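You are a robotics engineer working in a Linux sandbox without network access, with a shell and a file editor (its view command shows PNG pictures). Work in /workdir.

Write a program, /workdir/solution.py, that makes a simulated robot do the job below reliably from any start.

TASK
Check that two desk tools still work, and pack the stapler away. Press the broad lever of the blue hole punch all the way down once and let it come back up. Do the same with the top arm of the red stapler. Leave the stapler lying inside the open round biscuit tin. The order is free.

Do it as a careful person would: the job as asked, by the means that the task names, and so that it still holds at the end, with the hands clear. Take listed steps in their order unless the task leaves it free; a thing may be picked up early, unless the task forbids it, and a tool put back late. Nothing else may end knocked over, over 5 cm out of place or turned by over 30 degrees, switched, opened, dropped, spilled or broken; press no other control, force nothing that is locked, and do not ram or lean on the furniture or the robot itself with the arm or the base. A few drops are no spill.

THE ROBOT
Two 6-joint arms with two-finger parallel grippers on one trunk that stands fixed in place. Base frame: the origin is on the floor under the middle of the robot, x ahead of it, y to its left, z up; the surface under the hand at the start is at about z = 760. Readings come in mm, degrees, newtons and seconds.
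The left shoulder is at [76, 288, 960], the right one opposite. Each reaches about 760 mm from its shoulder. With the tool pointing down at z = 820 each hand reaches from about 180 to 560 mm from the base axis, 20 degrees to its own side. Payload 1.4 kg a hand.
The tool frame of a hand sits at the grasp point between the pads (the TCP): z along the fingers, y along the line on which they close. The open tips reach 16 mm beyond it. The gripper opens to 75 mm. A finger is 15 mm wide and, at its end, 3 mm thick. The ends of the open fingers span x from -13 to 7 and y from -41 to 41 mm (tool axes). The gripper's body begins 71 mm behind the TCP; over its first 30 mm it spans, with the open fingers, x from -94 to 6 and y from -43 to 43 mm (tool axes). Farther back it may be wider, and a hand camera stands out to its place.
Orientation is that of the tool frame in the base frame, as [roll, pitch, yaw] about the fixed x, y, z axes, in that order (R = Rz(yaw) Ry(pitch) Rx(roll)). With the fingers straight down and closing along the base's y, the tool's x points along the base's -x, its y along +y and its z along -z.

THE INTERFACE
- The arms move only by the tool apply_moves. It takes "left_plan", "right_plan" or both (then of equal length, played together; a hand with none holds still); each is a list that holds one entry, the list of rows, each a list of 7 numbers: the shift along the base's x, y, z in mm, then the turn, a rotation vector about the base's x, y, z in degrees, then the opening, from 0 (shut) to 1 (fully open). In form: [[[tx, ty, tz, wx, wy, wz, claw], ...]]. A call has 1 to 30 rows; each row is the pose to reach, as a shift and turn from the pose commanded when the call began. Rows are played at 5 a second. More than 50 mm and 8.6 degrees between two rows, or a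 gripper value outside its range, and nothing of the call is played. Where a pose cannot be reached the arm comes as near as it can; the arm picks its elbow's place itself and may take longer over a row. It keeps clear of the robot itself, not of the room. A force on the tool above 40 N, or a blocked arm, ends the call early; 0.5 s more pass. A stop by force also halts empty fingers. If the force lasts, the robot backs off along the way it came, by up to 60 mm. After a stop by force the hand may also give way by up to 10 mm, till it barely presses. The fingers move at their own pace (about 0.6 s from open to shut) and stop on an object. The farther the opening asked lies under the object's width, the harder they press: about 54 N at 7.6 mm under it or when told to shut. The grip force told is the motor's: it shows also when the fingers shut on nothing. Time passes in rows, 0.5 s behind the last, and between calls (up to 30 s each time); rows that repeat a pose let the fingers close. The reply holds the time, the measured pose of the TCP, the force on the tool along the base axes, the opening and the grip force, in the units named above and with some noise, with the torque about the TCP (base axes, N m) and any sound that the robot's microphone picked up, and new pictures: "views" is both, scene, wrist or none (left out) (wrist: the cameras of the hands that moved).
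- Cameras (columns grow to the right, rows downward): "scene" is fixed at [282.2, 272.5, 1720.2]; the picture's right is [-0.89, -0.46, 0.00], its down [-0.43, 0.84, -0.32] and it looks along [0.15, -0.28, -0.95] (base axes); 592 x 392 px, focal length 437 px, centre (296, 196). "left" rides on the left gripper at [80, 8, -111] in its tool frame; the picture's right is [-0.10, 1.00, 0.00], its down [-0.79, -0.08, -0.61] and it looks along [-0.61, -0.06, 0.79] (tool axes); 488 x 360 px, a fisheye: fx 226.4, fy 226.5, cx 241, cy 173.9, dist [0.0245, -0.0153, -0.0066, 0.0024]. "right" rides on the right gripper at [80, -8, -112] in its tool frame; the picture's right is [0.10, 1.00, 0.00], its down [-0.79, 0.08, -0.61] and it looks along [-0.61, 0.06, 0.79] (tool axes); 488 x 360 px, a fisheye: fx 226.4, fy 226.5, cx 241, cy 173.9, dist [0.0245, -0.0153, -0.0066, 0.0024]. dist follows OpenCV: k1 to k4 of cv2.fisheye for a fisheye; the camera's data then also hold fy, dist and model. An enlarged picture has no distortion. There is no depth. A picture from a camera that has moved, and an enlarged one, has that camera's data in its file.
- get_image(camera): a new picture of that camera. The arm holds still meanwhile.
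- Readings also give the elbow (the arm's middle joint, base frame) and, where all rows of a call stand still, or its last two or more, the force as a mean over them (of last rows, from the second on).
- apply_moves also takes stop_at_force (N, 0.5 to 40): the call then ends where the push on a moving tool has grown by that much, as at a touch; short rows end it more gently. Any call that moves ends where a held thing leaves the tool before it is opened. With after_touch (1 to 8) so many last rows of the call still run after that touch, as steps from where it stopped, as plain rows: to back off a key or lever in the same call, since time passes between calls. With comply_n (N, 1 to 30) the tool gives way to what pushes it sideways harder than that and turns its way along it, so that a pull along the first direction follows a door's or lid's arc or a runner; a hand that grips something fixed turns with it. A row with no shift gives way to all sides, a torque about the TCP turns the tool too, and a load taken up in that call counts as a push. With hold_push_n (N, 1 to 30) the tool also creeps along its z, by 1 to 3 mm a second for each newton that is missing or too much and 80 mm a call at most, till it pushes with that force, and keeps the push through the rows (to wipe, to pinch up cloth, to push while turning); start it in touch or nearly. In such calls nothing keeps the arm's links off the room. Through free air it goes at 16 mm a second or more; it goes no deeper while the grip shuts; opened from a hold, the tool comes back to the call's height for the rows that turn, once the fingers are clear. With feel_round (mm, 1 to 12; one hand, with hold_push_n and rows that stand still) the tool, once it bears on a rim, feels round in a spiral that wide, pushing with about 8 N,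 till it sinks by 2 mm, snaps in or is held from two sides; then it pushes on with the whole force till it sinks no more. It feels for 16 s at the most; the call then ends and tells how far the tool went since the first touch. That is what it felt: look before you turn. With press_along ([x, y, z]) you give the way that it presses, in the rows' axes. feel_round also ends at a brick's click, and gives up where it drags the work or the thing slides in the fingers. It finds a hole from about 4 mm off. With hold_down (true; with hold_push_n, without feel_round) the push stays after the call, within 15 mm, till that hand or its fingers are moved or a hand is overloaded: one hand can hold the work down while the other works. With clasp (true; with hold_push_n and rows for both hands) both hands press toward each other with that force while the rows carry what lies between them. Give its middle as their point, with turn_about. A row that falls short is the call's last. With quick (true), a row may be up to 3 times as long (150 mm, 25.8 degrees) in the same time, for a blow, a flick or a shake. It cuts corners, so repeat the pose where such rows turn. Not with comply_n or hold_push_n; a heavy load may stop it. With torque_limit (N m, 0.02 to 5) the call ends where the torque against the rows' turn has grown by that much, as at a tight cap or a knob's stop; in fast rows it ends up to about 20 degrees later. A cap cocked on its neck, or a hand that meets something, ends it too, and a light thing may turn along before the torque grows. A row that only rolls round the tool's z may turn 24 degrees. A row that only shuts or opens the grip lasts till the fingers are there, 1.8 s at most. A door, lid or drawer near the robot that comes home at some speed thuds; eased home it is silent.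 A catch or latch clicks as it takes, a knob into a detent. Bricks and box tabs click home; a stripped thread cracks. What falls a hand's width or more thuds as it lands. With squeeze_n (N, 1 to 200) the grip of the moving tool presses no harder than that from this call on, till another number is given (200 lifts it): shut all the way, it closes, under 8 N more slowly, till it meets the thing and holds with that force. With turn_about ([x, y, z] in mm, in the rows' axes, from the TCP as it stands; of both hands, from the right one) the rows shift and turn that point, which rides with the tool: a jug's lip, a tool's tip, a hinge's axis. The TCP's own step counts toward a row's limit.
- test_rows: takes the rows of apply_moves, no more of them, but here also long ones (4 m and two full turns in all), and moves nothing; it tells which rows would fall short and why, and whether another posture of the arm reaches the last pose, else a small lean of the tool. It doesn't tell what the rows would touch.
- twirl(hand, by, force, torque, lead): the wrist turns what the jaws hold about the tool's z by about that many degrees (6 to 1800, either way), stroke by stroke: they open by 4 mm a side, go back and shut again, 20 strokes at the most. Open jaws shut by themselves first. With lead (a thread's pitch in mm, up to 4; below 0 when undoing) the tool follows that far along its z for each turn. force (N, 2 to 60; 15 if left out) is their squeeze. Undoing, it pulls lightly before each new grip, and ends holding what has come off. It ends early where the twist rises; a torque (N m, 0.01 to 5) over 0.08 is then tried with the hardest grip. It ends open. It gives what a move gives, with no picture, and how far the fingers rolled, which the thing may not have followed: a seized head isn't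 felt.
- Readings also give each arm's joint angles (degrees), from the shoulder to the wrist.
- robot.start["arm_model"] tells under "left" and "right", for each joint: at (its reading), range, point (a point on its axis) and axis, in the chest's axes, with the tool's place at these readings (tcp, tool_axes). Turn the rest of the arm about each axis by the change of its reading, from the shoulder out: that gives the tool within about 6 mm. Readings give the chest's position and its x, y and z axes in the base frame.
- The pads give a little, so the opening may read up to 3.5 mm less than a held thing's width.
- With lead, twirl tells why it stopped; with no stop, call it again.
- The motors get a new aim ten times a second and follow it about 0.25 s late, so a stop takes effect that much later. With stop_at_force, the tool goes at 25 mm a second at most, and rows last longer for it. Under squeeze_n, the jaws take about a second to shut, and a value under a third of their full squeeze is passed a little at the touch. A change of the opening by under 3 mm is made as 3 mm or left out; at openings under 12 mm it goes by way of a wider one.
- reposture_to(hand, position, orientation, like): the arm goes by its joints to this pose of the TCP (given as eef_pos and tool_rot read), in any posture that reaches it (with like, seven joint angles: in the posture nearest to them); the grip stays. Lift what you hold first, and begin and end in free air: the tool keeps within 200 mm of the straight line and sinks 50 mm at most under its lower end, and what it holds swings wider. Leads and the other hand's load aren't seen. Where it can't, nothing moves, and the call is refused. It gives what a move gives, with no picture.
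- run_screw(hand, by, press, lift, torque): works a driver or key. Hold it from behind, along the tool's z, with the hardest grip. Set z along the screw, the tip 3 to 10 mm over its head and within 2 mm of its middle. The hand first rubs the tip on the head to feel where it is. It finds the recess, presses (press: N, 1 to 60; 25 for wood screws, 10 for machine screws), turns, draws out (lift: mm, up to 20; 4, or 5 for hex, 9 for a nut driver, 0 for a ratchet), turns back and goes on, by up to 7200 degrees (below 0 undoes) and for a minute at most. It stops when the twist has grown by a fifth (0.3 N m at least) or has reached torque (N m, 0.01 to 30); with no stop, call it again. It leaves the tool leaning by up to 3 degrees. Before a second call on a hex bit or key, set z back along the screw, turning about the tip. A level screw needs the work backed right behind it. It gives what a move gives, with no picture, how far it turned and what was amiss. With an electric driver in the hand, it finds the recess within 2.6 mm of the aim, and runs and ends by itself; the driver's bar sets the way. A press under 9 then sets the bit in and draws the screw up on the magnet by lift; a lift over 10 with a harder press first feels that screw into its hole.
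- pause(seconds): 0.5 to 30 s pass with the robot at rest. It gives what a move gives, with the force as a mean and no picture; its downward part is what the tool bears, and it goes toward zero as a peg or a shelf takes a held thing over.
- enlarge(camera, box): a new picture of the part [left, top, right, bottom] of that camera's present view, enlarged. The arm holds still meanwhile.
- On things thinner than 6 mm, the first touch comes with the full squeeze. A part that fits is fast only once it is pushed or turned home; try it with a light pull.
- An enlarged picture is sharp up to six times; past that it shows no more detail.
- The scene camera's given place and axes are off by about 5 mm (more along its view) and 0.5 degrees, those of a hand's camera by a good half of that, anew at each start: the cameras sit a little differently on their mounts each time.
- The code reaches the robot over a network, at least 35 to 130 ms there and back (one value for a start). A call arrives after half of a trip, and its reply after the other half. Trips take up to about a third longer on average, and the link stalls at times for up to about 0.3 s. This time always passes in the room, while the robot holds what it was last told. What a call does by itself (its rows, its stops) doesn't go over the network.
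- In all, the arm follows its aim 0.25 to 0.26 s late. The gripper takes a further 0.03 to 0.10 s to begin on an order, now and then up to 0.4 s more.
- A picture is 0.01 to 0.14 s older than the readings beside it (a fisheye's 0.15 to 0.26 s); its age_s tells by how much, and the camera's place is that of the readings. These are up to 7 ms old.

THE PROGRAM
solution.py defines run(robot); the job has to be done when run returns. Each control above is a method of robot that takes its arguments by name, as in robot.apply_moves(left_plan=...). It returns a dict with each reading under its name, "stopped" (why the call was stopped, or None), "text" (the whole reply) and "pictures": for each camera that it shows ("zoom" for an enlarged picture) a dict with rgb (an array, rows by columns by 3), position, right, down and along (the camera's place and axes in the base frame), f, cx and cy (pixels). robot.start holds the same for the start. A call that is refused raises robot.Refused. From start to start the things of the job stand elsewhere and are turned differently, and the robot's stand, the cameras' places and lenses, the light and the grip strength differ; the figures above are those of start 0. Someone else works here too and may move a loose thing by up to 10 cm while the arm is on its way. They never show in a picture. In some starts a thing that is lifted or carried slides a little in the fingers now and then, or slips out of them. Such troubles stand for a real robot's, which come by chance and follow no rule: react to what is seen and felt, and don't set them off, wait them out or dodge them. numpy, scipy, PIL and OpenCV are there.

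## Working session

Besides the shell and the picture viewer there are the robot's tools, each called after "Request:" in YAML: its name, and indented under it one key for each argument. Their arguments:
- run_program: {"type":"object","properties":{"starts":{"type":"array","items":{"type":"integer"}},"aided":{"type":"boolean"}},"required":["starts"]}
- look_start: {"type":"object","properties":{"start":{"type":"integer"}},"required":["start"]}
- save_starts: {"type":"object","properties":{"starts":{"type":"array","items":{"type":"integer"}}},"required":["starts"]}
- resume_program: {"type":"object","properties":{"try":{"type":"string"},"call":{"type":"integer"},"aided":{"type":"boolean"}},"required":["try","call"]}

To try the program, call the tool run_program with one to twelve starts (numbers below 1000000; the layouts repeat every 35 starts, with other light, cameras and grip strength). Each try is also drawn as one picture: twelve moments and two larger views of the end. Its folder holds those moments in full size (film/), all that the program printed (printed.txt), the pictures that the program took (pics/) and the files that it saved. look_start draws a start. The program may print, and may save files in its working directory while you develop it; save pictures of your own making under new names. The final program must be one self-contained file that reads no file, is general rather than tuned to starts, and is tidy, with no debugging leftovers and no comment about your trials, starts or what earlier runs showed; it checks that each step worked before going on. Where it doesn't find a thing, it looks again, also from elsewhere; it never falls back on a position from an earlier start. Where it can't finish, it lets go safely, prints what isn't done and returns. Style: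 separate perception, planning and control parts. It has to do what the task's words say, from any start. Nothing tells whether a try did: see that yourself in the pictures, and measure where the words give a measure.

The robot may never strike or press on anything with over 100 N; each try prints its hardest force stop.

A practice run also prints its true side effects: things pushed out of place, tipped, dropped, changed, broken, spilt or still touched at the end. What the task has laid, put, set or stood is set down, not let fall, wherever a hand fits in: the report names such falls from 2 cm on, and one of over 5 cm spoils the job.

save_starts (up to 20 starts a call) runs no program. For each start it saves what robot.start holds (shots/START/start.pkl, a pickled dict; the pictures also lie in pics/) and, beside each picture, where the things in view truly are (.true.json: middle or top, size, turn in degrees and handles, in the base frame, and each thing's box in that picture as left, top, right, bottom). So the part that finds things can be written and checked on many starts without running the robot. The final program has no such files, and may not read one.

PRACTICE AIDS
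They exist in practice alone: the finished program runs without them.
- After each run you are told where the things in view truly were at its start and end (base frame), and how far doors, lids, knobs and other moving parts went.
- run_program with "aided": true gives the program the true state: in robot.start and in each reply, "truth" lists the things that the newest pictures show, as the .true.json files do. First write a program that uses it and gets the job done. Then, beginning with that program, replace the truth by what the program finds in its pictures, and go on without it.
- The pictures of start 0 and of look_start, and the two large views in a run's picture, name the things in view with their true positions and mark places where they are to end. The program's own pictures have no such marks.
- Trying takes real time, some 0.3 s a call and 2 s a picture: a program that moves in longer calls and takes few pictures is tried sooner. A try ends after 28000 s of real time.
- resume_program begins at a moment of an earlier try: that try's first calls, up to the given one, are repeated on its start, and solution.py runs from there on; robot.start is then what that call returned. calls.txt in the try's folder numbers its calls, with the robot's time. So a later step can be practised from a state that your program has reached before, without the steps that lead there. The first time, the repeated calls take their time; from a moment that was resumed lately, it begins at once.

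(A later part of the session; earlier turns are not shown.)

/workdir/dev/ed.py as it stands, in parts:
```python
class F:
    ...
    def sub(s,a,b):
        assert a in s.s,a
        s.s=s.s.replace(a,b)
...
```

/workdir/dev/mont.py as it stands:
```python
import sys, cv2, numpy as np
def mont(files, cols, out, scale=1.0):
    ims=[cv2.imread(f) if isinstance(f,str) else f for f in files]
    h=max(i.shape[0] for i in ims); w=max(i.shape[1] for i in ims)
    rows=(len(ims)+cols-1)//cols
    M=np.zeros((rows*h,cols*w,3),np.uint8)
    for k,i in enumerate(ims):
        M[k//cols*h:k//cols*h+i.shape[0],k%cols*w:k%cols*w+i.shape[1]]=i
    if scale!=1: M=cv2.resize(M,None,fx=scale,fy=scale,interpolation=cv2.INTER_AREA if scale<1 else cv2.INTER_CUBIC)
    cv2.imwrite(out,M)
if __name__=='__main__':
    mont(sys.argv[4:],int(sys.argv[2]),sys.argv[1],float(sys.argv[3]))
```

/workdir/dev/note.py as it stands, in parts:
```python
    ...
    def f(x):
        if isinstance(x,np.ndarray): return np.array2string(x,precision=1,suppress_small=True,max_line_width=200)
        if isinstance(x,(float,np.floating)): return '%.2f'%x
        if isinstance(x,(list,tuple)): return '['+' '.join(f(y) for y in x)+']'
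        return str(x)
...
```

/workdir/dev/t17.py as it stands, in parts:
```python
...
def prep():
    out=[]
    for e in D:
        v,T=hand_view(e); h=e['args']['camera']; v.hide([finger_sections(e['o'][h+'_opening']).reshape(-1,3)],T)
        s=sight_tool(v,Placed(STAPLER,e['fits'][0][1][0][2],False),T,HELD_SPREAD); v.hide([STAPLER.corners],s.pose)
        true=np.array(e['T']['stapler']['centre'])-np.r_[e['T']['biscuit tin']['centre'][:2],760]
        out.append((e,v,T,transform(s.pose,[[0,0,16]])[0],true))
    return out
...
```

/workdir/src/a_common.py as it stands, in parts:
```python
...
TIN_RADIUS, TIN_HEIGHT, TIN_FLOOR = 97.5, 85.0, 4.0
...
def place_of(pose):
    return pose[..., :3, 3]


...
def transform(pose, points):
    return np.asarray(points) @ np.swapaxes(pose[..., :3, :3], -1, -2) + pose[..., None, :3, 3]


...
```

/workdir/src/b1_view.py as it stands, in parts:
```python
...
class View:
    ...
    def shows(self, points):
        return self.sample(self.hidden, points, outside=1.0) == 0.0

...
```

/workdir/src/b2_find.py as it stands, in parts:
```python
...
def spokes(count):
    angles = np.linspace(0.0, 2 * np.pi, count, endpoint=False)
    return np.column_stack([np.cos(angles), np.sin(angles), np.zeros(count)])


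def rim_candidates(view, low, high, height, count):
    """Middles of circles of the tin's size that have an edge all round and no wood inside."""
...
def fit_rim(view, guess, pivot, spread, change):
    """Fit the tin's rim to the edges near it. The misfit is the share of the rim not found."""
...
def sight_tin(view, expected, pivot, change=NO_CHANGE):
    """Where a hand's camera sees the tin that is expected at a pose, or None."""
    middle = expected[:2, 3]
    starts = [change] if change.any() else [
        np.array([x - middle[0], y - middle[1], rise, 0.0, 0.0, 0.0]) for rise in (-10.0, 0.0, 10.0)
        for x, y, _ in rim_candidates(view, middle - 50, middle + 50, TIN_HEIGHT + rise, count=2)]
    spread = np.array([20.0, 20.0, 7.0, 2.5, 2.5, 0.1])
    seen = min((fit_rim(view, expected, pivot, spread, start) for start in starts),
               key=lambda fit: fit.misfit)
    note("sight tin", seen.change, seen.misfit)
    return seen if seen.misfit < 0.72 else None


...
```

```bash
cd /workdir && cat src/c1_chain.py src/c2_plan.py; cat dev/t17.py dev/build.sh dev/note.py dev/tap.py dev/wrap.py dev/hook1.py dev/hook2.py dev/ed.py dev/mkset.py
```

```text
# =============================================================================
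# Planning
# =============================================================================

FINGERTIP = np.array([2.0, 0.0, 15.0])
PRESS_OPENING, CLEAR_OPENING = 13.0, 66.0
GREATEST_PUSH = 33.0
LOW_CARRY, HIGH_CARRY = 25.0, TIN_HEIGHT + 38.0


class Chain:
    """Closed-form kinematics of an arm.

    Its six angles are the shoulder's swivel, the upper arm's lean from upright,
    the bends of elbow and wrist, and the tool's swing and roll.
    """

    MARGINS = np.array([5.0, 5.0, 0.0, 3.0, 8.0, 6.0])
    LEAST_BEND = 22.0
    STIFFNESS = np.array([80.0, 80.0, 80.0, 10.0, 10.0, 10.0]) * 1000  # N mm / rad

    def __init__(self, model, chest):
        moving = [0, 1, 3, 4, 5, 6]
        points = np.array(model["point"])[moving] + chest
        axes = np.array(model["axis"])[moving]
        tool = make_pose(np.add(model["tcp"], chest), np.array(model["tool_axes"]).T)
        wrist = points[5] + axes[5] * (axes[5] @ (points[4] - points[5]))
        self.base = np.append(points[0, :2], points[1, 2])
        self.shoulder = np.linalg.norm(points[1] - self.base)
        self.links = np.linalg.norm(np.diff([*points[1:4], wrist], axis=0), axis=1)
        self.tool_offset = (place_of(tool) - wrist) @ tool[:3, :3]

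        angles = self.angles(tool)
        frame = euler("ZY", angles[0], angles[1:4].sum())
        own_axes = [[0, 0, 1], *[frame[:, 1]] * 3, frame[:, 0], tool[:3, 2]]
        signs = np.sign((axes * own_axes).sum(1))
        spans = (np.array(model["range"]) - np.array(model["at"])[:, None])[moving]
        low, high = np.sort(angles[:, None] + signs[:, None] * spans).T
        self.low, self.high = low + self.MARGINS, high - self.MARGINS
        self.low[2] = self.LEAST_BEND

    def pose(self, angles):
        angles = np.asarray(angles, float)
        swivel, slopes = angles[..., 0], np.cumsum(angles[..., 1:4], -1)
        out = self.shoulder + np.sin(np.radians(slopes)) @ self.links
        wrist = np.stack([out * np.cos(np.radians(swivel)), out * np.sin(np.radians(swivel)),
                          np.cos(np.radians(slopes)) @ self.links], -1)
        rotation = euler("ZYX", swivel, slopes[..., 2], angles[..., 4]) @ euler("Z", angles[..., 5])
        return make_pose(self.base + wrist + rotation @ self.tool_offset, rotation)

    def angles(self, pose):
        """The elbow-up posture for a pose; the elbow is straight where it is too far."""
        upper, fore, drop = self.links
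        wrist = place_of(pose) - pose[..., :3, :3] @ self.tool_offset - self.base
        swivel = np.arctan2(wrist[..., 1], wrist[..., 0])
        cos, sin = np.cos(swivel)[..., None], np.sin(swivel)[..., None]
        outward = cos * pose[..., 0, :3] + sin * pose[..., 1, :3]
        across = cos * pose[..., 1, :3] - sin * pose[..., 0, :3]
        slope = np.arctan2(outward[..., 2], pose[..., 2, 2]) % (2 * np.pi)
        out = np.hypot(wrist[..., 0], wrist[..., 1]) - self.shoulder - drop * np.sin(slope)
        up = wrist[..., 2] - drop * np.cos(slope)
        bend = np.arccos(np.clip((out**2 + up**2 - upper**2 - fore**2) / (2 * upper * fore), -1, 1))
        lean = np.arctan2(out, up) - np.arctan2(fore * np.sin(bend), upper + fore * np.cos(bend))
        swing = -np.arcsin(np.clip(across[..., 2], -1, 1))
        roll = np.arctan2(across[..., 0], across[..., 1])
        return np.degrees(np.stack([swivel, lean, bend, slope - lean - bend, swing, roll], -1))

    def allows(self, angles):
        return ((angles >= self.low) & (angles <= self.high)).all(-1)

    def bearing(self, position):
        offset = position - self.base
        return np.degrees(np.arctan2(offset[..., 1], offset[..., 0]))

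    def leant(self, pose, lean):
        """The pose with its fingers leant away from the shoulder, which adds reach."""
        axis = unit(np.cross(place_of(pose) - self.base, [0.0, 0.0, 1.0]))
        return turned(pose, axis * np.asarray(lean)[..., None])

    def needed_lean(self, pose, leans=np.arange(0.0, 60.0, 0.5)):
        """The first of some leans that brings a pose within reach; infinite if none does."""
        poses = pose.reshape(-1, 4, 4)
        needed = np.full(len(poses), np.inf)
        for lean in leans:
            left = np.flatnonzero(np.isinf(needed))
            if len(left):
                needed[left[self.allows(self.angles(self.leant(poses[left], lean)))]] = lean
        return needed.reshape(pose.shape[:-2])

    def within_reach(self, pose):
        lean = self.needed_lean(pose)
        if not np.isfinite(lean).all():
            raise Trouble("a pose is out of reach")
        return self.leant(pose, lean)

    def joint_way(self, start, end):
        return self.pose(np.linspace(self.angles(start), self.angles(end), 40))

    def give(self, angles):
        """By how many degrees each joint's command has to lead it to lift 1 N at the fingertip."""
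        nudge = 0.01
        tips = transform(self.pose(angles[..., None, :] + nudge * np.eye(7, 6)), [FINGERTIP])[..., 0, 2]
        levers = (tips[..., :6] - tips[..., 6:]) / np.radians(nudge)
        return np.degrees(levers / self.STIFFNESS)


def hand_outline():
    """Points on the outside of the open fingers and of the camera, in the tool frame."""
    sections = [(15, -8, 3, 2), (-3, -17, 6, 2), (-20, -28, 10, 2), (-40, -45, 17, 3), (-60, -90, 25, 4)]
    finger = [(x, CLEAR_OPENING / 2 + thickness, z)
              for z, back, thickness, count in sections for x in np.linspace(back, 7, count)]
    camera = [(30, 4, -120), (55, 4, -120), (71, 18, -118), (89, 18, -104), (103, 18, -122)]
    return mirrored(finger + camera)


HAND_OUTLINE = hand_outline()
STAPLER_OUTLINE = mirrored([(x, 19, 0) for x in np.linspace(-75, 75, 7)])


def box_distance(beyond):
    return np.linalg.norm(np.maximum(beyond, 0), axis=-1) + np.minimum(beyond.max(-1), 0)


def tin_clearance(points, layout):
    """The least distance from each set of points to the tin's wall."""
    local = points - place_of(layout.tin)
    wall = np.abs(np.hypot(local[..., 0], local[..., 1]) - TIN_RADIUS) - 1.5
    return box_distance(np.stack([wall, local[..., 2] - TIN_HEIGHT], -1)).min(-1)


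def clearance(points, layout):
    """The least distance from each set of points to the hole punch or the tin's wall."""
    local = (points - place_of(layout.punch.pose)) @ layout.punch.pose[:3, :3]
    to_punch = box_distance(np.abs(local) - PUNCH.corners.max(0)).min(-1)
    return np.minimum(to_punch, tin_clearance(points, layout))


def shortfall(value, wanted, scale, least=-np.inf):
    """A cost that grows as a value falls short of what is wanted."""
    return np.where(value < least, np.inf, (np.maximum(wanted - value, 0.0) / scale)**2)


def reach_cost(chain, hand_poses):
    """Zero where a pose leaves the arm reach to spare for corrections."""
    lean = chain.needed_lean(hand_poses, (-6, -3, 0, 3, 6, 10, 15, 20, 25, 30))
    roll = np.abs(chain.angles(hand_poses)[..., 5])
    return shortfall(-lean, 6.0, 6.0) + shortfall(-roll, -90.0, 10.0)


def holding_cost(chain, hand_poses, layout):
    """How awkward it is to take or release the stapler with the hand at these poses."""
    room = clearance(transform(hand_poses, HAND_OUTLINE), layout)
    return reach_cost(chain, raised(hand_poses, LOW_CARRY)) + shortfall(room, 28.0, 10.0, least=-6.0)


def stapler_grips(stapler):
    """Poses of the hand astride the stapler near its middle, and their costs."""
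    along, heading, tilt = (values.ravel() for values in np.meshgrid(
        [-15.0, 0.0, 15.0] if stapler.upright else [-15.0], [0.0, 180.0], np.arange(-14.0, 36.0, 7.0)))
    height = 34.0 + 0.13 * along if stapler.upright else np.full_like(along, 22.0)
    grips = tool_pose(np.column_stack([along, 0 * along, height]), heading, tilt)
    return grips, ((tilt - 7.0) / 20.0)**2 + (along / 15.0)**2


def plan_press(chains, layout, placed):
    """The hand, and its pose as it first touches the lever."""
    tool, pose = placed.tool, placed.pose
    if not tool.upright:
        raise Trouble(f"the {tool.name} lies on its side")
    point = transform(pose, [tool.press_point])[0]
    options = []
    for hand, chain in chains.items():
        # Two fingertips astride the stapler's narrow back cannot slip off it.
        headings = yaw_of(pose) + np.array([0, 180]) if tool is STAPLER else [chain.bearing(point)]
        heading, skew, tilt = (values.ravel() for values in np.meshgrid(
            headings, np.arange(-45.0, 46.0, 15.0), np.arange(0.0, 41.0, 5.0)))
        touches = tool_pose(point, heading + skew, tilt) @ make_pose(-FINGERTIP)
        room = tin_clearance(transform(touches, HAND_OUTLINE), layout)
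        costs = (reach_cost(chain, raised(touches, LOW_CARRY)) + shortfall(room, 40.0, 10.0, least=0.0)
                 + ((tilt - 10) / 15)**2 + (skew / 25)**2)
        options += [(cost, hand, touch) for cost, touch in zip(costs, touches) if np.isfinite(cost)]
    for cost, hand, touch in sorted(options, key=lambda option: option[0]):
        chain = chains[hand]
        deepest = chain.angles(chain.within_reach(raised(touch, -20.0)))
        if chain.allows(deepest - GREATEST_PUSH * chain.give(deepest)):
            note("plan press", tool.name, hand, cost, chain.angles(touch))
            return hand, touch
    raise Trouble(f"no hand can press the {tool.name} where it stands")


@dataclass
class Transfer:
    """One hand's move of the stapler: into the tin, or to a spot on the way there."""

    hand: str
    grip: np.ndarray  # the hand's pose in the stapler's frame
    goal: np.ndarray
    into_tin: bool


def tin_goals(chain, grips, layout):
    """For each grip, the best pose of the stapler in the tin and its cost."""
    goals = table_pose(*layout.tin[:2, 3], np.arange(0.0, 360.0, 10.0), TIN_FLOOR)
    hands = goals[:, None] @ grips
    costs = holding_cost(chain, hands, layout) + 0.3 * reach_cost(chain, raised(hands, HIGH_CARRY))
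    costs += (chain.angles(hands)[..., 5] / 150.0)**2
    return goals[costs.argmin(0)], costs.min(0)


def free_spots(chains, layout, most=700):
    """Poses in which the stapler can stand on bare table, near enough to be passed on."""
    places = plan_grid(*WORK_AREA, 12.0).reshape(-1, 3)
    far = np.max([np.linalg.norm((places - chain.base)[:, :2], axis=1) for chain in chains], axis=0)
    usable = (far < 590.0) & (layout.table.least(layout.table.to_edge, places[:, None]) > 30.0)
    usable &= np.linalg.norm(places - place_of(layout.tin), axis=1) > TIN_RADIUS
    yaws = np.arange(0.0, 360.0, 10.0)
    spots = table_pose(places[usable, :1], places[usable, 1:2], yaws).reshape(-1, 4, 4)
    outlines = transform(spots, STAPLER_OUTLINE)
    costs = (shortfall(layout.table.least(layout.table.to_edge, outlines), 55.0, 15.0, least=15.0)
             + shortfall(layout.table.least(layout.table.to_clutter, outlines), 30.0, 8.0)
             + shortfall(clearance(outlines, layout), 45.0, 15.0, least=12.0))
    best = np.argsort(costs + np.repeat(shortfall(-far[usable], -470.0, 30.0), len(yaws)))[:most]
    return spots[best], costs[best]


def plan_transfer(chains, layout):
    """The next move of the stapler toward the tin."""
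    grips, grip_costs = stapler_grips(layout.stapler.tool)
    options = []
    for hand, chain in chains.items():
        taking = grip_costs + holding_cost(chain, layout.stapler.pose @ grips, layout)
        own, taking = grips[np.isfinite(taking)], taking[np.isfinite(taking)]
        if not len(own):
            continue
        goals, packing = tin_goals(chain, own, layout)
        best = np.argmin(taking + packing)
        options.append((taking[best] + packing[best], Transfer(hand, own[best], goals[best], True)))

        for other in chains.values():
            packing = grip_costs + tin_goals(other, grips, layout)[1]
            useful = np.isfinite(packing)
            spots, spot_costs = free_spots([chain, other], layout) if useful.any() else ([], [])
            if not len(spots):
                continue
            rest = (holding_cost(other, spots[:, None] @ grips[useful], layout) + packing[useful]).min(1)
            costs = taking + holding_cost(chain, spots[:, None] @ own, layout) + (spot_costs + rest)[:, None]
            spot, best = np.unravel_index(costs.argmin(), costs.shape)
            options.append((costs[spot, best] + 2.0, Transfer(hand, own[best], spots[spot], False)))
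    note("options", [(c, t.hand, t.into_tin) for c, t in options])
    cost, transfer = min(options, key=lambda option: option[0], default=(np.inf, None))
    if not np.isfinite(cost):
        raise Trouble("the arms cannot bring the stapler to the tin from where it is")
    note("plan", transfer.hand, place_of(transfer.grip), transfer.grip[:3, 2] * 57, place_of(transfer.goal), yaw_of(transfer.goal), transfer.into_tin)
    return transfer


def plan_carry(chain, layout, transfer):
    """The stapler's way from above its place to above its goal: low if there is room, else high."""
    start, share = layout.stapler.pose, np.linspace(0.0, 1.0, 21)
    ends = np.array([start, transfer.goal])
    bearings = chain.bearing(place_of(ends))
    rolls = wrapped(yaw_of(ends @ transfer.grip) + 180.0 - bearings)
    turn = np.diff(bearings + rolls)[0]
    timings = np.array([share, share**3, 1 - (1 - share)**3])
    line = place_of(start) + np.outer(share, place_of(transfer.goal) - place_of(start))
    upright = make_pose([0, 0, 0], euler("Z", (timings - 1) * turn) @ transfer.goal[:3, :3])
    if not transfer.into_tin:
        bows = plan_grid((-120, -120), (121, 121), 24.0).reshape(-1, 3) * [1, 1, 0]
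        places = line + bows[:, None] * (4 * share * (1 - share))[:, None]
        ways = raised(shifted(upright, places[:, None]), LOW_CARRY).reshape(-1, len(share), 4, 4)
        room = clearance(transform(ways, STAPLER_OUTLINE), layout)
        middles = place_of(ways)[..., None, :]
        costs = (shortfall(room, 45.0, 12.0, least=min(15.0, room[0, 0] - 1, room[0, -1] - 1))
                 + shortfall(layout.table.least(layout.table.to_edge, middles), 60.0, 15.0)
                 + shortfall(layout.table.least(layout.table.to_clutter, middles), 50.0, 25.0)
                 + 0.5 * holding_cost(chain, ways @ transfer.grip, layout)).mean(1)
        costs += distance(ways[:, 1:], ways[:, :-1]).sum(1) / 200.0
        note("carry", costs.min(), room[costs.argmin()].min(), turn)
        if np.isfinite(costs.min()):
            return ways[costs.argmin()]
    return raised(shifted(upright[0], line), HIGH_CARRY)


def carrying_poses(chain, stapler, way, grip):
    """Hand poses within reach for a way of the stapler; a leant stapler is held higher."""
    hands = chain.within_reach(way @ grip)
    wanted, lowest = (transform(poses, stapler.corners)[..., 2].min(-1)
                      for poses in (way, hands @ np.linalg.inv(grip)))
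    return raised(hands, np.maximum(wanted - lowest, 0.0))


def plan_lookouts(chain):
    """Poses from which a hand's camera overlooks its half of the table."""
    side = np.sign(chain.base[1])
    places = np.array([(x, side * y, TABLE_Z + 210.0) for x, y in ((400, 260), (400, 90), (490, 170))])
    return chain.within_reach(tool_pose(places, chain.bearing(places), 0.0))


from lib import *
D=[e for e in pickle.load(open('set1.pkl','rb')) if any(f[0]=='sight_tin' for f in e['fits'])]
def prep():
    out=[]
    for e in D:
        v,T=hand_view(e); h=e['args']['camera']; v.hide([finger_sections(e['o'][h+'_opening']).reshape(-1,3)],T)
        s=sight_tool(v,Placed(STAPLER,e['fits'][0][1][0][2],False),T,HELD_SPREAD); v.hide([STAPLER.corners],s.pose)
        true=np.array(e['T']['stapler']['centre'])-np.r_[e['T']['biscuit tin']['centre'][:2],760]
        out.append((e,v,T,transform(s.pose,[[0,0,16]])[0],true))
    return out
def evaluate(P,verbose=True,show=()):
    E=[];ims=[];ch=None
    for e,v,T,c,true in P:
        exp,piv,c0=e['fits'][1][1]; first=not c0.any()
        s=S.sight_tin(v,exp,piv,NO_CHANGE if first or ch is None else ch)
        if verbose and first: print('\n',e['run'][1:3]+'/'+e['run'][9:],e['i'],'dz %3.0f'%(true[2]+760-c[2]),end=' ')
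        if s is None: print('none',e['run'],e['i'],end=' '); ch=None; continue
        ch=s.change; err=c-place_of(exp)-ch[:3]-true; E.append(np.r_[np.hypot(*err[:2]),abs(err[2]),s.misfit])
        if verbose: print(err.round().astype(int),ch[3:5].round().astype(int),'%.2f'%s.misfit,end=' ')
        if (e['run'],e['i']) in show:
            im=draw(v,v.hidden)
            for z,col in ((85,(255,255,0)),(4,(0,255,255))):
                for p in v.pixels(transform(s.pose,TIN_RADIUS*spokes(50)+[0,0,z])): cv2.circle(im,tuple(p.round().astype(int)),1,col,-1)
            ims.append(im[:230,50:440])
    print('\n',np.percentile(E,[50,90,100],axis=0).round(2).tolist())
    if ims: mont(ims,2,'m1.png',1.9)
if __name__=='__main__': evaluate(prep(),show=[('013_start46',i) for i in (189,192,195)]+[('010_start15',149)])
cd /workdir; cat src/a_common.py dev/note.py src/b1_view.py src/b2_find.py src/c1_chain.py src/c2_plan.py src/d1_arm.py src/d2_job.py dev/tap.py dev/wrap.py $1 > solution.py; python3 -c "import solution"
NOTES=[]
def note(*a):
    def f(x):
        if isinstance(x,np.ndarray): return np.array2string(x,precision=1,suppress_small=True,max_line_width=200)
        if isinstance(x,(float,np.floating)): return '%.2f'%x
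        if isinstance(x,(list,tuple)): return '['+' '.join(f(y) for y in x)+']'
        return str(x)
    NOTES.append(('%3d '%(len(LOG)-1) if 'LOG' in globals() else '')+' '.join(f(x) for x in a))
import pickle, time
LOG=[]
class Tap:
    """Development only: records every call."""
    def __init__(s,robot):
        s._r=robot; s.start=robot.start; s.Refused=robot.Refused; s.last=dict(robot.start); s.tag=''; s.T={}
        s._note('start',{},robot.start)
    def _note(s,name,k,o):
        for t in o.get('truth') or []: s.T[t['name']]=t
        s.last={**s.last,'pictures':{},**o}; s.last.pop('arm_model',None)
        LOG.append(dict(name=name,args=k,tag=s.tag,o=s.last,T=dict(s.T)))
        extra=[l for l in o['text'].split('\n') if name=='apply_moves' and not l.startswith(('t:','left_','right_','chest','left joints','right joints'))]
        if extra or o.get('stopped'): note('   [call %d t=%s]'%(len(LOG)-1,o.get('t')),o.get('stopped'),extra)
    def __getattr__(s,name):
        f=getattr(s._r,name)
        def g(**k):
            o=f(**k); s._note(name,k,o); return o
        return g
    def save(s): pickle.dump(LOG,open('log.pkl','wb'))

_run=run
def TRUTH(tool):
    T=_tap.T
    if not T: return ''
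    if tool is None: t=T['stapler']; return (t['centre'],t['yaw'],t['tilt'],t['foot_top_z'])
    return T['stapler arm' if tool is STAPLER else 'hole punch lever']['now']
def run(robot):
    global _tap
    import traceback
    _tap=Tap(robot)
    try: _run(_tap)
    except Exception: print(traceback.format_exc()[-500:])
    finally:
        _tap.save(); open('notes.txt','w').write('\n'.join(NOTES)+'\n')
def _record(name):
    f=globals()[name]
    def g(view,*a):
        if LOG: LOG[-1].setdefault('fits',[]).append((name,[(x.tool.name,x.tool.upright,x.pose) if isinstance(x,Placed) else x for x in a]))
        return f(view,*a)
    globals()[name]=g
for _n in('sight_tool','sight_tin'): _record(_n)

_bring=Carry.bring; _state={'n':0,'tin':0}
def _topple(self):
    _state['n']+=1
    if _state['n']>1: return _bring(self)
    arm=self.arm; arm.lift=0.0
    arm.set_opening(75.0); p=raised(arm.target,24.0); arm.line_to(p,GENTLE)
    side=self.layout.stapler.pose[:3,1]; side=side*np.sign(side@(place_of(p)-place_of(self.layout.punch.pose)))
    arm.line_to(shifted(p,side*62.0),STEADY)
    raise Trouble('toppled on purpose')
Carry.bring=_topple
Job.press=lambda self,kind,leeway: True

# the scene camera misses everything in the first surveys; the tin is misplaced once
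_st={'s':0,'tin':0}
_survey=Job.survey; _close=Job.close_up; _tin=locate_tin; _plan=plan_transfer
def _s(self):
    _st['s']+=1; return _survey(self)
Job.survey=_s
Job.close_up=lambda self,scene,kind: None if _st['s']==(1 if kind is PUNCH else 2) else _close(self,scene,kind)
def locate_tin(view): return None if _st['s'] in (1,) and not view.fisheye else _tin(view)
def plan_transfer(chains,layout):
    t=_plan(chains,layout)
    if t.into_tin and not _st['tin']:
        _st['tin']=1; d=np.array([-30.0,60.0*(1 if t.hand=='left' else -1),0])
        layout.tin=shifted(layout.tin,d); t.goal=shifted(t.goal,d)
    return t
class F:
    def __init__(s,n): s.n='/workdir/src/'+n+'.py'; s.s=open(s.n).read()
    def __enter__(s): return s
    def __exit__(s,t,*a):
        if t is None: open(s.n,'w').write(s.s)
    def sub(s,a,b):
        assert a in s.s,a
        s.s=s.s.replace(a,b)
    def cut(s,a,b,new):
        i=s.s.index(a); j=s.s.index(b,i) if b else len(s.s); s.s=s.s[:i]+new+s.s[j:]
from lib import *
# collect all recorded wrist fits into one file
out=[]
for r in sorted(sum([glob.glob('/workdir/runs/%s*'%a) for a in sys.argv[2:]],[])):
    r=r.split('/')[-1]; L=log(r)
    for i,e in enumerate(L):
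        if 'fits' in e and e['name']=='get_image':
            h=e['args']['camera']; o=e['o']
            out.append(dict(run=r,i=i,args=e['args'],fits=e['fits'],T=e['T'],o={k:o[k] for k in ('pictures',h+'_eef_pos',h+'_tool_rot',h+'_opening')}))
pickle.dump(out,open(sys.argv[1],'wb')); print(len(out))
```

```bash
cd /workdir/dev && cat lib.py && python3 - <<'E'
from ed import *
with F('b2_find') as f:
    f.sub("for rise in (-10.0, 0.0, 10.0)","for rise in range(-10, 31, 10)")
    f.sub("spread = np.array([20.0, 20.0, 7.0, 2.5, 2.5, 0.1])","spread = np.array([20.0, 20.0, 12.0, 2.5, 2.5, 0.1])")
E
sh build.sh && time python3 t17.py
```

```text
import sys,pickle,glob; sys.path.insert(0,'/workdir'); sys.path.insert(0,'/workdir/dev')
from solution import *
import solution as S
from mont import mont
np.set_printoptions(precision=1,suppress=True,linewidth=200)
_C={}
def log(r):
    r=r.replace('/','_start')
    if r not in _C:
        _C.clear(); _C[r]=pickle.load(open(f'/workdir/runs/{r}/log.pkl','rb'))
    return _C[r]
def hand_view(e):
    h=e['args']['camera']; o=e['o']; v=View(o['pictures'][h]); T=make_pose(o[h+'_eef_pos'],euler('xyz',*o[h+'_tool_rot']))
    v.hide(finger_parts(o[h+'_opening']),T); return v,T
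def draw(v,*masks):
    im=(v.rgb[...,::-1]*255).astype(np.uint8).copy()
    for m,c in zip(masks,[(0,255,0),(255,255,0),(0,255,255),(255,0,255)]):
        if m is not None: cv2.drawContours(im,cv2.findContours(m.astype(np.uint8),1,1)[0],-1,c)
    return im

 09/13 134 dz  -3 [-3 -1 -1] [-1  0] 0.50 [-2 -2  4] [-1  0] 0.49 [-2 -2  4] [-1  0] 0.48 
 09/14 91 dz  -4 [ 0 -2  3] [0 1] 0.51 [-2 -3 -3] [0 1] 0.52 [-2 -2 -4] [0 1] 0.49 
 09/15 136 dz   5 [-1 -2 -2] [1 3] 0.60 [-4 -2 -3] [0 5] 0.57 [-2 -3 -5] [0 4] 0.53 
 09/16 111 dz -17 [-1 -2  4] [3 0] 0.51 [-3 -3  1] [3 0] 0.47 [-3 -2  1] [3 0] 0.37 
 09/6 95 dz -10 [-2  1 -4] [ 2 -1] 0.48 [-3  1 -7] [ 2 -1] 0.57 [-3  1 -4] [ 2 -1] 0.47 
 09/7 135 dz  -9 [-1 -5 -2] [-2 -4] 0.44 [-6 -2 -7] [-1 -2] 0.59 [-4 -5 -7] [-1 -2] 0.61 
 10/15 149 dz   6 [ 1 -3 -1] [1 2] 0.63 [ 1 -2  3] [0 4] 0.62 [ 1 -3  5] [1 5] 0.61 [ 2 -1  7] [0 4] 0.46 
 10/16 135 dz  -1 [-1 -1  1] [1 0] 0.52 [-1 -1  4] [2 0] 0.49 [ 0 -2  6] [1 1] 0.57 [ 1 -2  7] [1 0] 0.38 
 10/18 92 dz  -8 [-2 -3 -1] [2 0] 0.48 [ 0 -3  1] [2 0] 0.54 [ 0 -1  4] [2 0] 0.49 [0 1 6] [2 0] 0.38 
 10/19 131 dz -13 [-2  2  3] [ 1 -4] 0.58 [ 0 -3  2] [ 0 -3] 0.53 [ 1 -1  3] [ 0 -3] 0.55 [ 1 -1  4] [ 0 -3] 0.58 
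 10/37 156 dz -10 [3 0 2] [-2 -2] 0.47 [-1 -3  3] [-3 -1] 0.49 [-1 -1  4] [-2  0] 0.57 [0 0 7] [-3 -1] 0.59 
 10/39 189 dz   4 [ 3 -1  2] [-1  1] 0.60 [ 2 -3  6] [-1  2] 0.53 [ 1 -2  6] [-1  2] 0.47 [ 0 -2  8] [-1  2] 0.52 
 11/15 136 dz   2 [ 2 -1  3] [1 3] 0.61 [ 1 -1  2] [0 3] 0.55 [ 1 -1  5] [0 3] 0.52 
 11/16 154 dz  -3 [-3  1  3] [1 0] 0.53 [-4  1  2] [1 1] 0.60 [-5  1  2] [1 2] 0.55 
 11/17 173 dz   2 [ 6 -1  6] [4 3] 0.51 [5 1 6] [4 3] 0.43 [5 1 6] [4 3] 0.59 
 11/19 108 dz -14 [0 2 3] [ 1 -4] 0.53 [0 1 2] [ 1 -4] 0.51 [0 1 3] [ 1 -3] 0.52 
 11/35 133 dz  -3 [ 0 -3  2] [2 0] 0.57 [ 1 -1  2] [3 1] 0.61 [ 0 -1  2] [3 2] 0.62 
 11/36 90 dz  -1 [ 1 -2  3] [0 1] 0.53 [ 1 -2  3] [0 2] 0.49 [1 0 6] [1 2] 0.47 
 11/38 92 dz   1 [ 3 -1  3] [-2  1] 0.62 [3 0 2] [-2  1] 0.65 [1 0 3] [-1  2] 0.53 
 11/40 88 dz -11 [2 0 3] [ 1 -3] 0.52 [2 1 3] [ 1 -2] 0.58 [1 0 4] [ 1 -2] 0.45 
 13/45 138 dz  -3 [ 2 -3  0] [-1  0] 0.53 [ 1 -3  0] [-1  0] 0.54 [-2  1  1] [1 2] 0.60 
 13/46 189 dz -20 [ 3 -1  5] [ 1 -2] 0.48 [3 0 6] [ 2 -2] 0.50 [ 0 -1  8] [ 2 -1] 0.47 
 13/47 98 dz -11 [6 1 9] [ 2 -4] 0.63 [ 1 -2  5] [ 1 -2] 0.49 [ 0 -2  5] [ 0 -2] 0.49 
 [[2.62, 3.15, 0.52], [4.77, 6.58, 0.61], [6.5, 9.02, 0.65]]
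real	0m10.734s
user	0m10.541s
sys	0m0.390s
```

View /workdir/dev/m1.png

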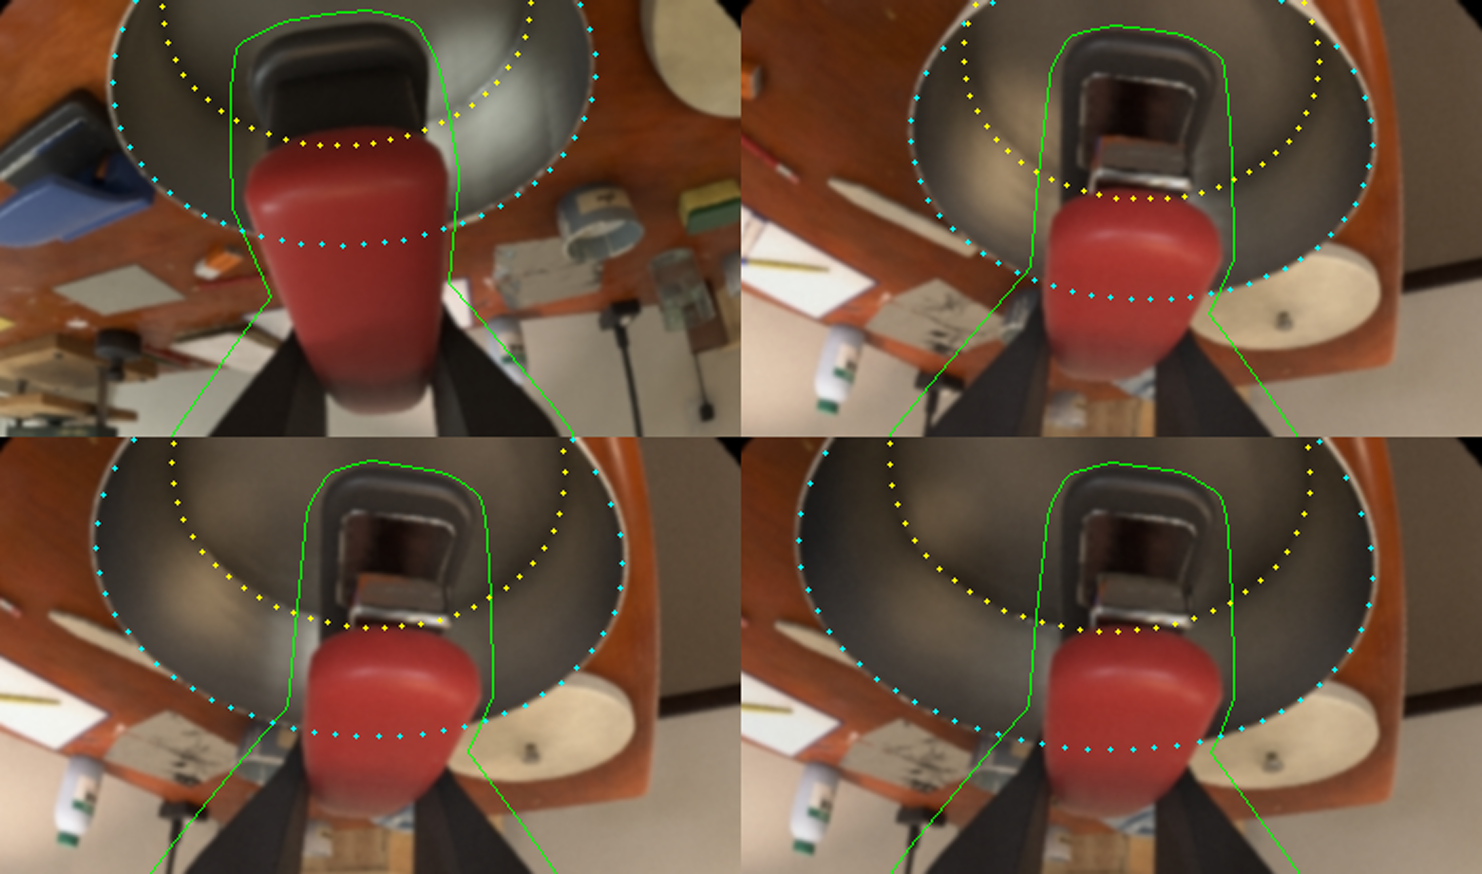

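```bash
cd /workdir && grep -n -A60 "^18[0-9] " runs/013_start46/notes.txt | cut -c1-230 | head -90
```

```text
181:180 sight stapler [-2.7  0.8 -1.8 -0.2 -1.   0.8] 0.41
182:180 held [ 1.5  0.8 -2.8] 35.20 [[457.00 -277.00 798.00] 90.00 1 [781.00 816.00]]
183:181   miss [ 1.4 -1.3  2.4] [ 0.2 -0.9  0.3 -0.1  0.3 -0.1]
184:183 sight stapler [-2.9  0.6 -1.5 -0.2 -1.2  1.2] 0.45
185:183 held [ 1.9  0.6 -2.7] 35.20 [[455.00 -275.00 892.00] 90.00 1 [875.00 909.00]]
186:185   miss [ -1.9  -0.8 -16.7] [ 0.2 -0.9  0.3 -0.1  0.3 -0.1]
187:186   miss [-1.1 -1.1 -3.8] [0.3 0.6 0.1 0.2 0.4 0.2]
188:187   miss [0.2 0.6 2. ] [0.2 0.7 0.4 0.3 0.1 0.1]
189:189 sight stapler [-0.3  0.5  0.9 -0.  -0.8  1. ] 0.42
190:189 held [0.7 0.5 0.7] 35.20 [[428.00 136.00 887.00] 52.00 2 [869.00 906.00]]
191:189 sight tin [-2.8 19.1 -2.3  5.1 -2.6 -0. ] 0.55
192-190   miss [-0.1 -0.5  2. ] [0.2 0.7 0.4 0.3 0.1 0.1]
193-192 sight stapler [-0.1  0.   1.   0.  -0.6  1. ] 0.47
194-192 held [0.6 0.  0.8] 35.20 [[422.00 161.00 872.00] 52.00 1 [855.00 889.00]]
195-192 sight tin [-3.3 26.3 -1.7  4.3 -2.9  0. ] 0.68
196-193   miss [-0.1 -0.6 -1.9] [0.2 0.7 0.4 0.3 0.1 0.1]
197-195 sight stapler [-0.7  0.5 -0.7 -0.3 -1.3  0.6] 0.40
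198-195 held [ 0.3  0.5 -1. ] 35.20 [[422.00 169.00 859.00] 52.00 1 [842.00 877.00]]
199-195 sight tin [-2.3 24.1 -2.4  5.8 -1.5  0. ] 0.68
200-196   miss [ 1.4 -2.1 -4.7] [0.2 0.7 0.4 0.3 0.1 0.1]
201-197   miss [ 1.4 -0.5  0.8] [ 0.1  0.7  1.1 -0.2  0.3 -0.1]
202-199 sight stapler [-0.6  0.8 -1.2 -0.1 -1.4  0.1] 0.36
203-199 held [-0.1  0.8 -1.4] 35.20 [[419.00 164.00 801.00] 51.00 3 [780.00 821.00]]
204-200   miss [  1.1  -2.9 -12.6] [ 0.1  0.7  1.1 -0.2  0.3 -0.1]
205-201   miss [  0.1  -2.6 -12.1] [-0.2  2.1  0.5 -0.1  0.1 -0. ]
206-202   miss [ -0.1  -2.8 -11.9] [-0.3  2.5  0.5 -0.4 -0.  -0.1]
207-203   lower 25.95 25.85 4.10 [[421.00 167.00 784.00] 51.00 3 [764.00 804.00]]
208-204   lower 25.85 24.75 9.40 [[421.00 167.00 783.00] 51.00 3 [764.00 803.00]]
209-206    [call 206 t=278.9] None [right hand out of reach, approached as far as the arm can: row 1 (row 1: the arm can't take that pose from this posture; short by 0.0 mm and 3.0 degrees)]
210-206 TROUBLE in carry the right arm stopped: out of reach 44.00 [[421.00 166.00 780.00] 51.00 0 [764.00 796.00]]
211-210   miss [-2.8 -7.8  5.5] [0. 0. 0. 0. 0. 0.]
212-211   miss [-3.3 -7.6  3.9] [ 0.4 -0.4 -1.   2.   2.5  0.9]
213-212   miss [-3.5 -7.4  2.6] [ 0.4 -1.  -1.3  2.5  2.5  1.3]
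214-213   lower 11.43 11.53 6.90 [[459.00 -263.00 782.00] 90.00 1 [764.00 800.00]]
215-214   lower 11.53 9.03 8.80 [[459.00 -263.00 781.00] 90.00 1 [764.00 797.00]]
216-217 released [[459.00 -262.00 780.00] 90.00 0 [764.00 796.00]]
217-218 SETBACK the right arm stopped: out of reach
218-222   locate hole punch 3.12
219-222   locate hole punch 1.53
220-222   locate hole punch 2.63
221-222   locate hole punch 2.72
222-223   locate stapler 0.78
223-223   locate stapler 0.32
224-223   locate stapler 2.30
225-223   locate stapler 2.53
226-223   locate stapler 2.38
227-223   locate stapler 2.42
228-223   locate tin 0.33
229-223 survey [[ 475.4 -393.7 -166.4] [ 454.5 -259.4  -90. ] [ 450.4 -239.3    0. ]] True
```

```bash
cd /workdir/dev && cat > t18.py <<'E'
from t17 import *
P=prep(); R=[];W=[]
spread = np.array([20.0, 20.0, 12.0, 2.5, 2.5, 0.1])
for e,v,T,c,true in P:
    exp,piv,c0=e['fits'][1][1]; m=exp[:2,3]
    starts=[np.array([x - m[0], y - m[1], rise, 0.0, 0.0, 0.0]) for rise in range(-10,31,10) for x, y, _ in rim_candidates(v, m - 50, m + 50, TIN_HEIGHT + rise, count=2)]
    rows=[]
    for st in starts:
        s=fit_rim(v,exp,piv,spread,st); err=c-place_of(exp)-s.change[:3]-true
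        shown=v.shows(transform(s.pose,TIN_RADIUS*spokes(120)+[0,0,85])).sum()
        rows.append((np.hypot(*err[:2]),err[2],(1-s.misfit)*120,shown,((s.change/spread)[2:]**2).sum()))
    rows=np.array(rows); b=rows[:,2].argmax(); wrong=rows[(rows[:,0]>10)|(abs(rows[:,1])>14)]
    w=wrong[(wrong[:,2]/wrong[:,3]).argmax()] if len(wrong) else np.zeros(5)+1e-9
    print(e['run'],e['i'],'first' if not c0.any() else '     ',rows[b],'%.2f'%(rows[b,2]/rows[b,3]),' wrong',w,'%.2f'%(w[2]/max(w[3],1)))
E
python3 t18.py
```

```text
009_start13 134 first [ 3.  -1.3 60.  74.   0.3] 0.81  wrong [17.5  8.5 42.  76.   0.3] 0.55
009_start13 138       [ 3.1  3.7 62.  76.   0.3] 0.82  wrong [16.5 14.9 38.  80.   0.9] 0.47
009_start13 141       [ 2.6  3.4 61.  75.   0.2] 0.81  wrong [17.  15.4 47.  79.   1.5] 0.59
009_start14 91 first [ 2.1  3.  59.  74.   0.2] 0.80  wrong [28.2 -3.2 20.  81.   1.8] 0.25
009_start14 94       [ 4.7 -3.  61.  75.   0.2] 0.81  wrong [ 45.1 -35.2  26.   75.    9. ] 0.35
009_start14 97       [ 3.3 -3.5 62.  77.   0.1] 0.81  wrong [30.8 -0.9 41.  87.   5.5] 0.47
009_start15 136 first [ 2.5 -1.9 48.  68.   1.5] 0.71  wrong [ 24.1 -13.4  20.   82.    0.9] 0.24
009_start15 140       [ 4.4 -3.3 51.  75.   3.8] 0.68  wrong [23.9  1.6 24.  84.   1.1] 0.29
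009_start15 145       [ 3.4 -4.6 56.  77.   2. ] 0.73  wrong [ 17.7 -18.5  22.   74.    3.1] 0.30
009_start16 111 first [ 2.   3.8 59.  79.   2.3] 0.75  wrong [21.9 17.6 36.  83.   2.8] 0.43
009_start16 116       [ 3.6  1.5 63.  80.   2.6] 0.79  wrong [18.  13.3 38.  81.   3.1] 0.47
009_start16 120       [ 3.4  1.5 75.  87.   2. ] 0.86  wrong [ 8.1 15.1 43.  81.   4.4] 0.53
009_start6 95 first [ 2.  -3.9 62.  76.   2.2] 0.82  wrong [32.9 11.  39.  79.   4.3] 0.49
009_start6 100       [ 2.7 -6.8 54.  70.   2.3] 0.77  wrong [19.8  4.4 41.  70.   3.1] 0.59
009_start6 105       [ 3.2 -4.  67.  77.   1.9] 0.87  wrong [49.  24.1 40.  73.  12.8] 0.55
009_start7 135 first [ 4.9 -2.2 67.  73.   3.8] 0.92  wrong [ 12.5 -18.9  42.   75.    5.5] 0.56
009_start7 139       [ 6.9 -6.7 47.  73.   1.6] 0.64  wrong [32.5 11.  35.  76.   3.5] 0.46
009_start7 143       [ 6.2 -6.  53.  76.   1.1] 0.70  wrong [28.5  9.9 39.  81.   1.9] 0.48
010_start15 149 first [ 2.8 -0.8 44.  63.   0.9] 0.70  wrong [ 18.5 -30.8  23.   83.    5.3] 0.28
010_start15 153       [ 2.9  2.9 47.  76.   1.7] 0.62  wrong [25.4 -7.2 27.  76.   0.7] 0.36
010_start15 157       [ 3.1  5.4 47.  78.   3.6] 0.60  wrong [ 39.  -12.4  21.   74.    2.3] 0.28
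010_start15 160       [ 2.4  7.4 67.  77.   2. ] 0.87  wrong [ 31.1 -16.2  31.   73.    8. ] 0.42
010_start16 135 first [ 1.3  0.7 58.  68.   0.3] 0.85  wrong [25.6 16.1 43.  72.   7.1] 0.60
010_start16 139       [ 1.1  4.2 62.  72.   0.4] 0.86  wrong [21.9 19.7 46.  73.   4.8] 0.63
010_start16 143       [ 2.2  6.4 51.  77.   0.4] 0.66  wrong [29.  11.5 45.  93.   5.7] 0.48
010_start16 146       [ 2.3  6.9 74.  86.   0.1] 0.86  wrong [20.3 22.7 48.  78.   4.4] 0.62
010_start18 92 first [ 3.  -1.  62.  77.   1.1] 0.81  wrong [16.5 16.5 43.  74.   4.8] 0.58
010_start18 95       [ 4.4  0.9 54.  73.   0.9] 0.74  wrong [15.4  0.6 45.  77.   1.1] 0.58
010_start18 98       [ 1.   3.8 61.  79.   1.4] 0.77  wrong [10.3  4.7 48.  80.   0.8] 0.60
010_start18 101       [ 0.7  6.3 74.  87.   1.4] 0.85  wrong [11.7  6.8 43.  79.   0.7] 0.54
010_start19 131 first [ 2.5  3.1 50.  69.   2.9] 0.72  wrong [  8.9 -16.4  41.   73.    6.3] 0.56
010_start19 135       [ 3.2  1.6 56.  75.   2.2] 0.75  wrong [ 12.2 -16.4  34.   73.    5.2] 0.47
010_start19 139       [ 1.9  3.  54.  76.   2.6] 0.71  wrong [ 24.5 -19.4  38.   72.    7.3] 0.53
010_start19 142       [ 1.2  3.6 54.  79.   1.9] 0.68  wrong [ 33.3 -16.7  43.   76.   10.3] 0.57
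010_start37 156 first [ 3.2  1.5 63.  74.   1.7] 0.85  wrong [19.3  3.7 49.  83.   0.7] 0.59
010_start37 159       [ 3.5  3.1 66.  74.   2.3] 0.89  wrong [14.6 -0.3 46.  73.   2.2] 0.63
010_start37 163       [ 1.7  3.8 51.  76.   1. ] 0.67  wrong [ 23.7 -17.7  35.   73.    7. ] 0.48
010_start37 166       [ 0.5  7.2 59.  76.   0.8] 0.78  wrong [25.  18.3 29.  74.   1.4] 0.39
010_start39 189 first [ 3.3  2.  48.  70.   0.5] 0.69  wrong [ 52.5 -33.9  20.   70.    9.7] 0.29
010_start39 193       [ 3.5  5.6 53.  76.   0.8] 0.70  wrong [14.9 -6.8 41.  73.   1. ] 0.56
010_start39 197       [ 2.3  6.  64.  77.   1.1] 0.83  wrong [24.5  0.8 21.  69.   0.2] 0.30
010_start39 200       [ 1.9  7.7 57.  76.   1.2] 0.75  wrong [16.2 -5.5 30.  71.   0.3] 0.42
011_start15 136 first [ 2.3  3.2 47.  65.   1.4] 0.72  wrong [ 23.8 -24.2  26.   94.    4.2] 0.28
011_start15 141       [ 1.   1.8 53.  71.   2.2] 0.75  wrong [30.8  9.1 37.  79.   5.6] 0.47
011_start15 145       [ 2.   5.4 55.  77.   2. ] 0.71  wrong [28.6 13.5 39.  84.   4.2] 0.46
011_start16 154 first [ 2.9  2.7 56.  68.   0.1] 0.82  wrong [ 14.7 -12.1  41.   70.    2.7] 0.59
011_start16 158       [ 4.1  2.3 47.  67.   0.2] 0.70  wrong [ 22.3 -19.5  29.   69.    4.6] 0.42
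011_start16 162       [ 5.2  1.7 51.  72.   0.9] 0.71  wrong [27.3 14.7 33.  75.   2.6] 0.44
011_start17 173 first [ 6.5  6.1 59.  66.   3.8] 0.89  wrong [19.1 -9.6 28.  66.   2.4] 0.42
011_start17 176       [ 5.4  6.2 67.  74.   5.1] 0.91  wrong [26.9  1.6 31.  68.   0.5] 0.46
011_start17 180       [ 5.2  5.9 52.  78.   5.1] 0.67  wrong [50.1  5.5 23.  62.   0.7] 0.37
011_start19 108 first [ 2.1  2.7 57.  68.   3.8] 0.84  wrong [  9.8 -16.7  42.   73.    6.8] 0.58
011_start19 112       [ 1.5  2.5 59.  71.   3.4] 0.83  wrong [  8.1 -18.2  40.   77.    9. ] 0.52
011_start19 115       [ 0.8  2.6 57.  75.   3. ] 0.76  wrong [ 22.2 -17.6  33.   74.    6.9] 0.45
011_start35 133 first [ 3.3  1.7 51.  64.   0.4] 0.80  wrong [17.2  9.5 37.  66.   5. ] 0.56
011_start35 137       [ 1.4  2.  50.  71.   1.1] 0.70  wrong [ 34.3 -17.9  26.   67.    3. ] 0.39
011_start35 141       [ 6.2  5.9 43.  75.   1.9] 0.57  wrong [33.7 -2.4 25.  71.   1.6] 0.35
011_start36 90 first [ 2.3  3.1 56.  69.   0.4] 0.81  wrong [ 48.3 -28.2  24.   75.    6.6] 0.32
011_start36 93       [ 2.8  3.2 58.  70.   0.5] 0.83  wrong [ 42.9 -26.1  22.   76.    6. ] 0.29
011_start36 97       [ 1.   6.1 63.  77.   0.8] 0.82  wrong [10.2  7.6 55.  80.   0.2] 0.69
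011_start38 92 first [ 3.4  2.7 46.  63.   0.9] 0.73  wrong [11.4 -9.4 26.  64.   2.6] 0.41
011_start38 95       [ 3.1  2.3 47.  66.   0.8] 0.71  wrong [ 25.5 -18.5  27.   88.    2. ] 0.31
011_start38 98       [ 1.4  2.9 59.  74.   0.7] 0.80  wrong [ 30.6 -20.5  27.   75.    6.2] 0.36
011_start40 88 first [ 1.6  2.8 58.  69.   1.7] 0.84  wrong [13.  21.2 49.  65.   4.9] 0.75
011_start40 92       [ 2.7  3.3 59.  67.   0.6] 0.88  wrong [18.5 -4.2 41.  64.   2.5] 0.64
011_start40 96       [ 0.7  3.7 68.  73.   1. ] 0.93  wrong [22.6 20.3 44.  72.   5.2] 0.61
013_start45 138 first [ 3.9  0.1 56.  84.   0.1] 0.67  wrong [10.6 -1.9 42.  85.   4.4] 0.49
013_start45 142       [ 3.3 -0.3 56.  73.   0.1] 0.77  wrong [11.7  3.3 46.  73.   1.3] 0.63
013_start45 146       [ 2.1  1.4 51.  80.   0.5] 0.64  wrong [ 18.3 -12.4  30.   77.    2.3] 0.39
013_start46 189 first [ 2.8  4.7 62.  78.   2.6] 0.79  wrong [11.7 21.9 51.  80.   5.1] 0.64
013_start46 192       [ 2.9  6.3 61.  72.   3.3] 0.85  wrong [22.  24.9 38.  75.   5.5] 0.51
013_start46 195       [ 1.   7.5 66.  74.   2. ] 0.89  wrong [26.5 25.  31.  78.   3.6] 0.40
013_start47 98 first [ 6.5  9.  44.  78.   2.5] 0.56  wrong [ 37.5 -11.7  25.   89.    7.1] 0.28
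013_start47 101       [ 2.6  5.2 65.  76.   0.7] 0.86  wrong [18.9 -7.1 40.  74.   2.9] 0.54
013_start47 105       [ 2.   5.3 68.  78.   0.6] 0.87  wrong [ 27.5 -17.8  42.   78.   10.6] 0.54
```

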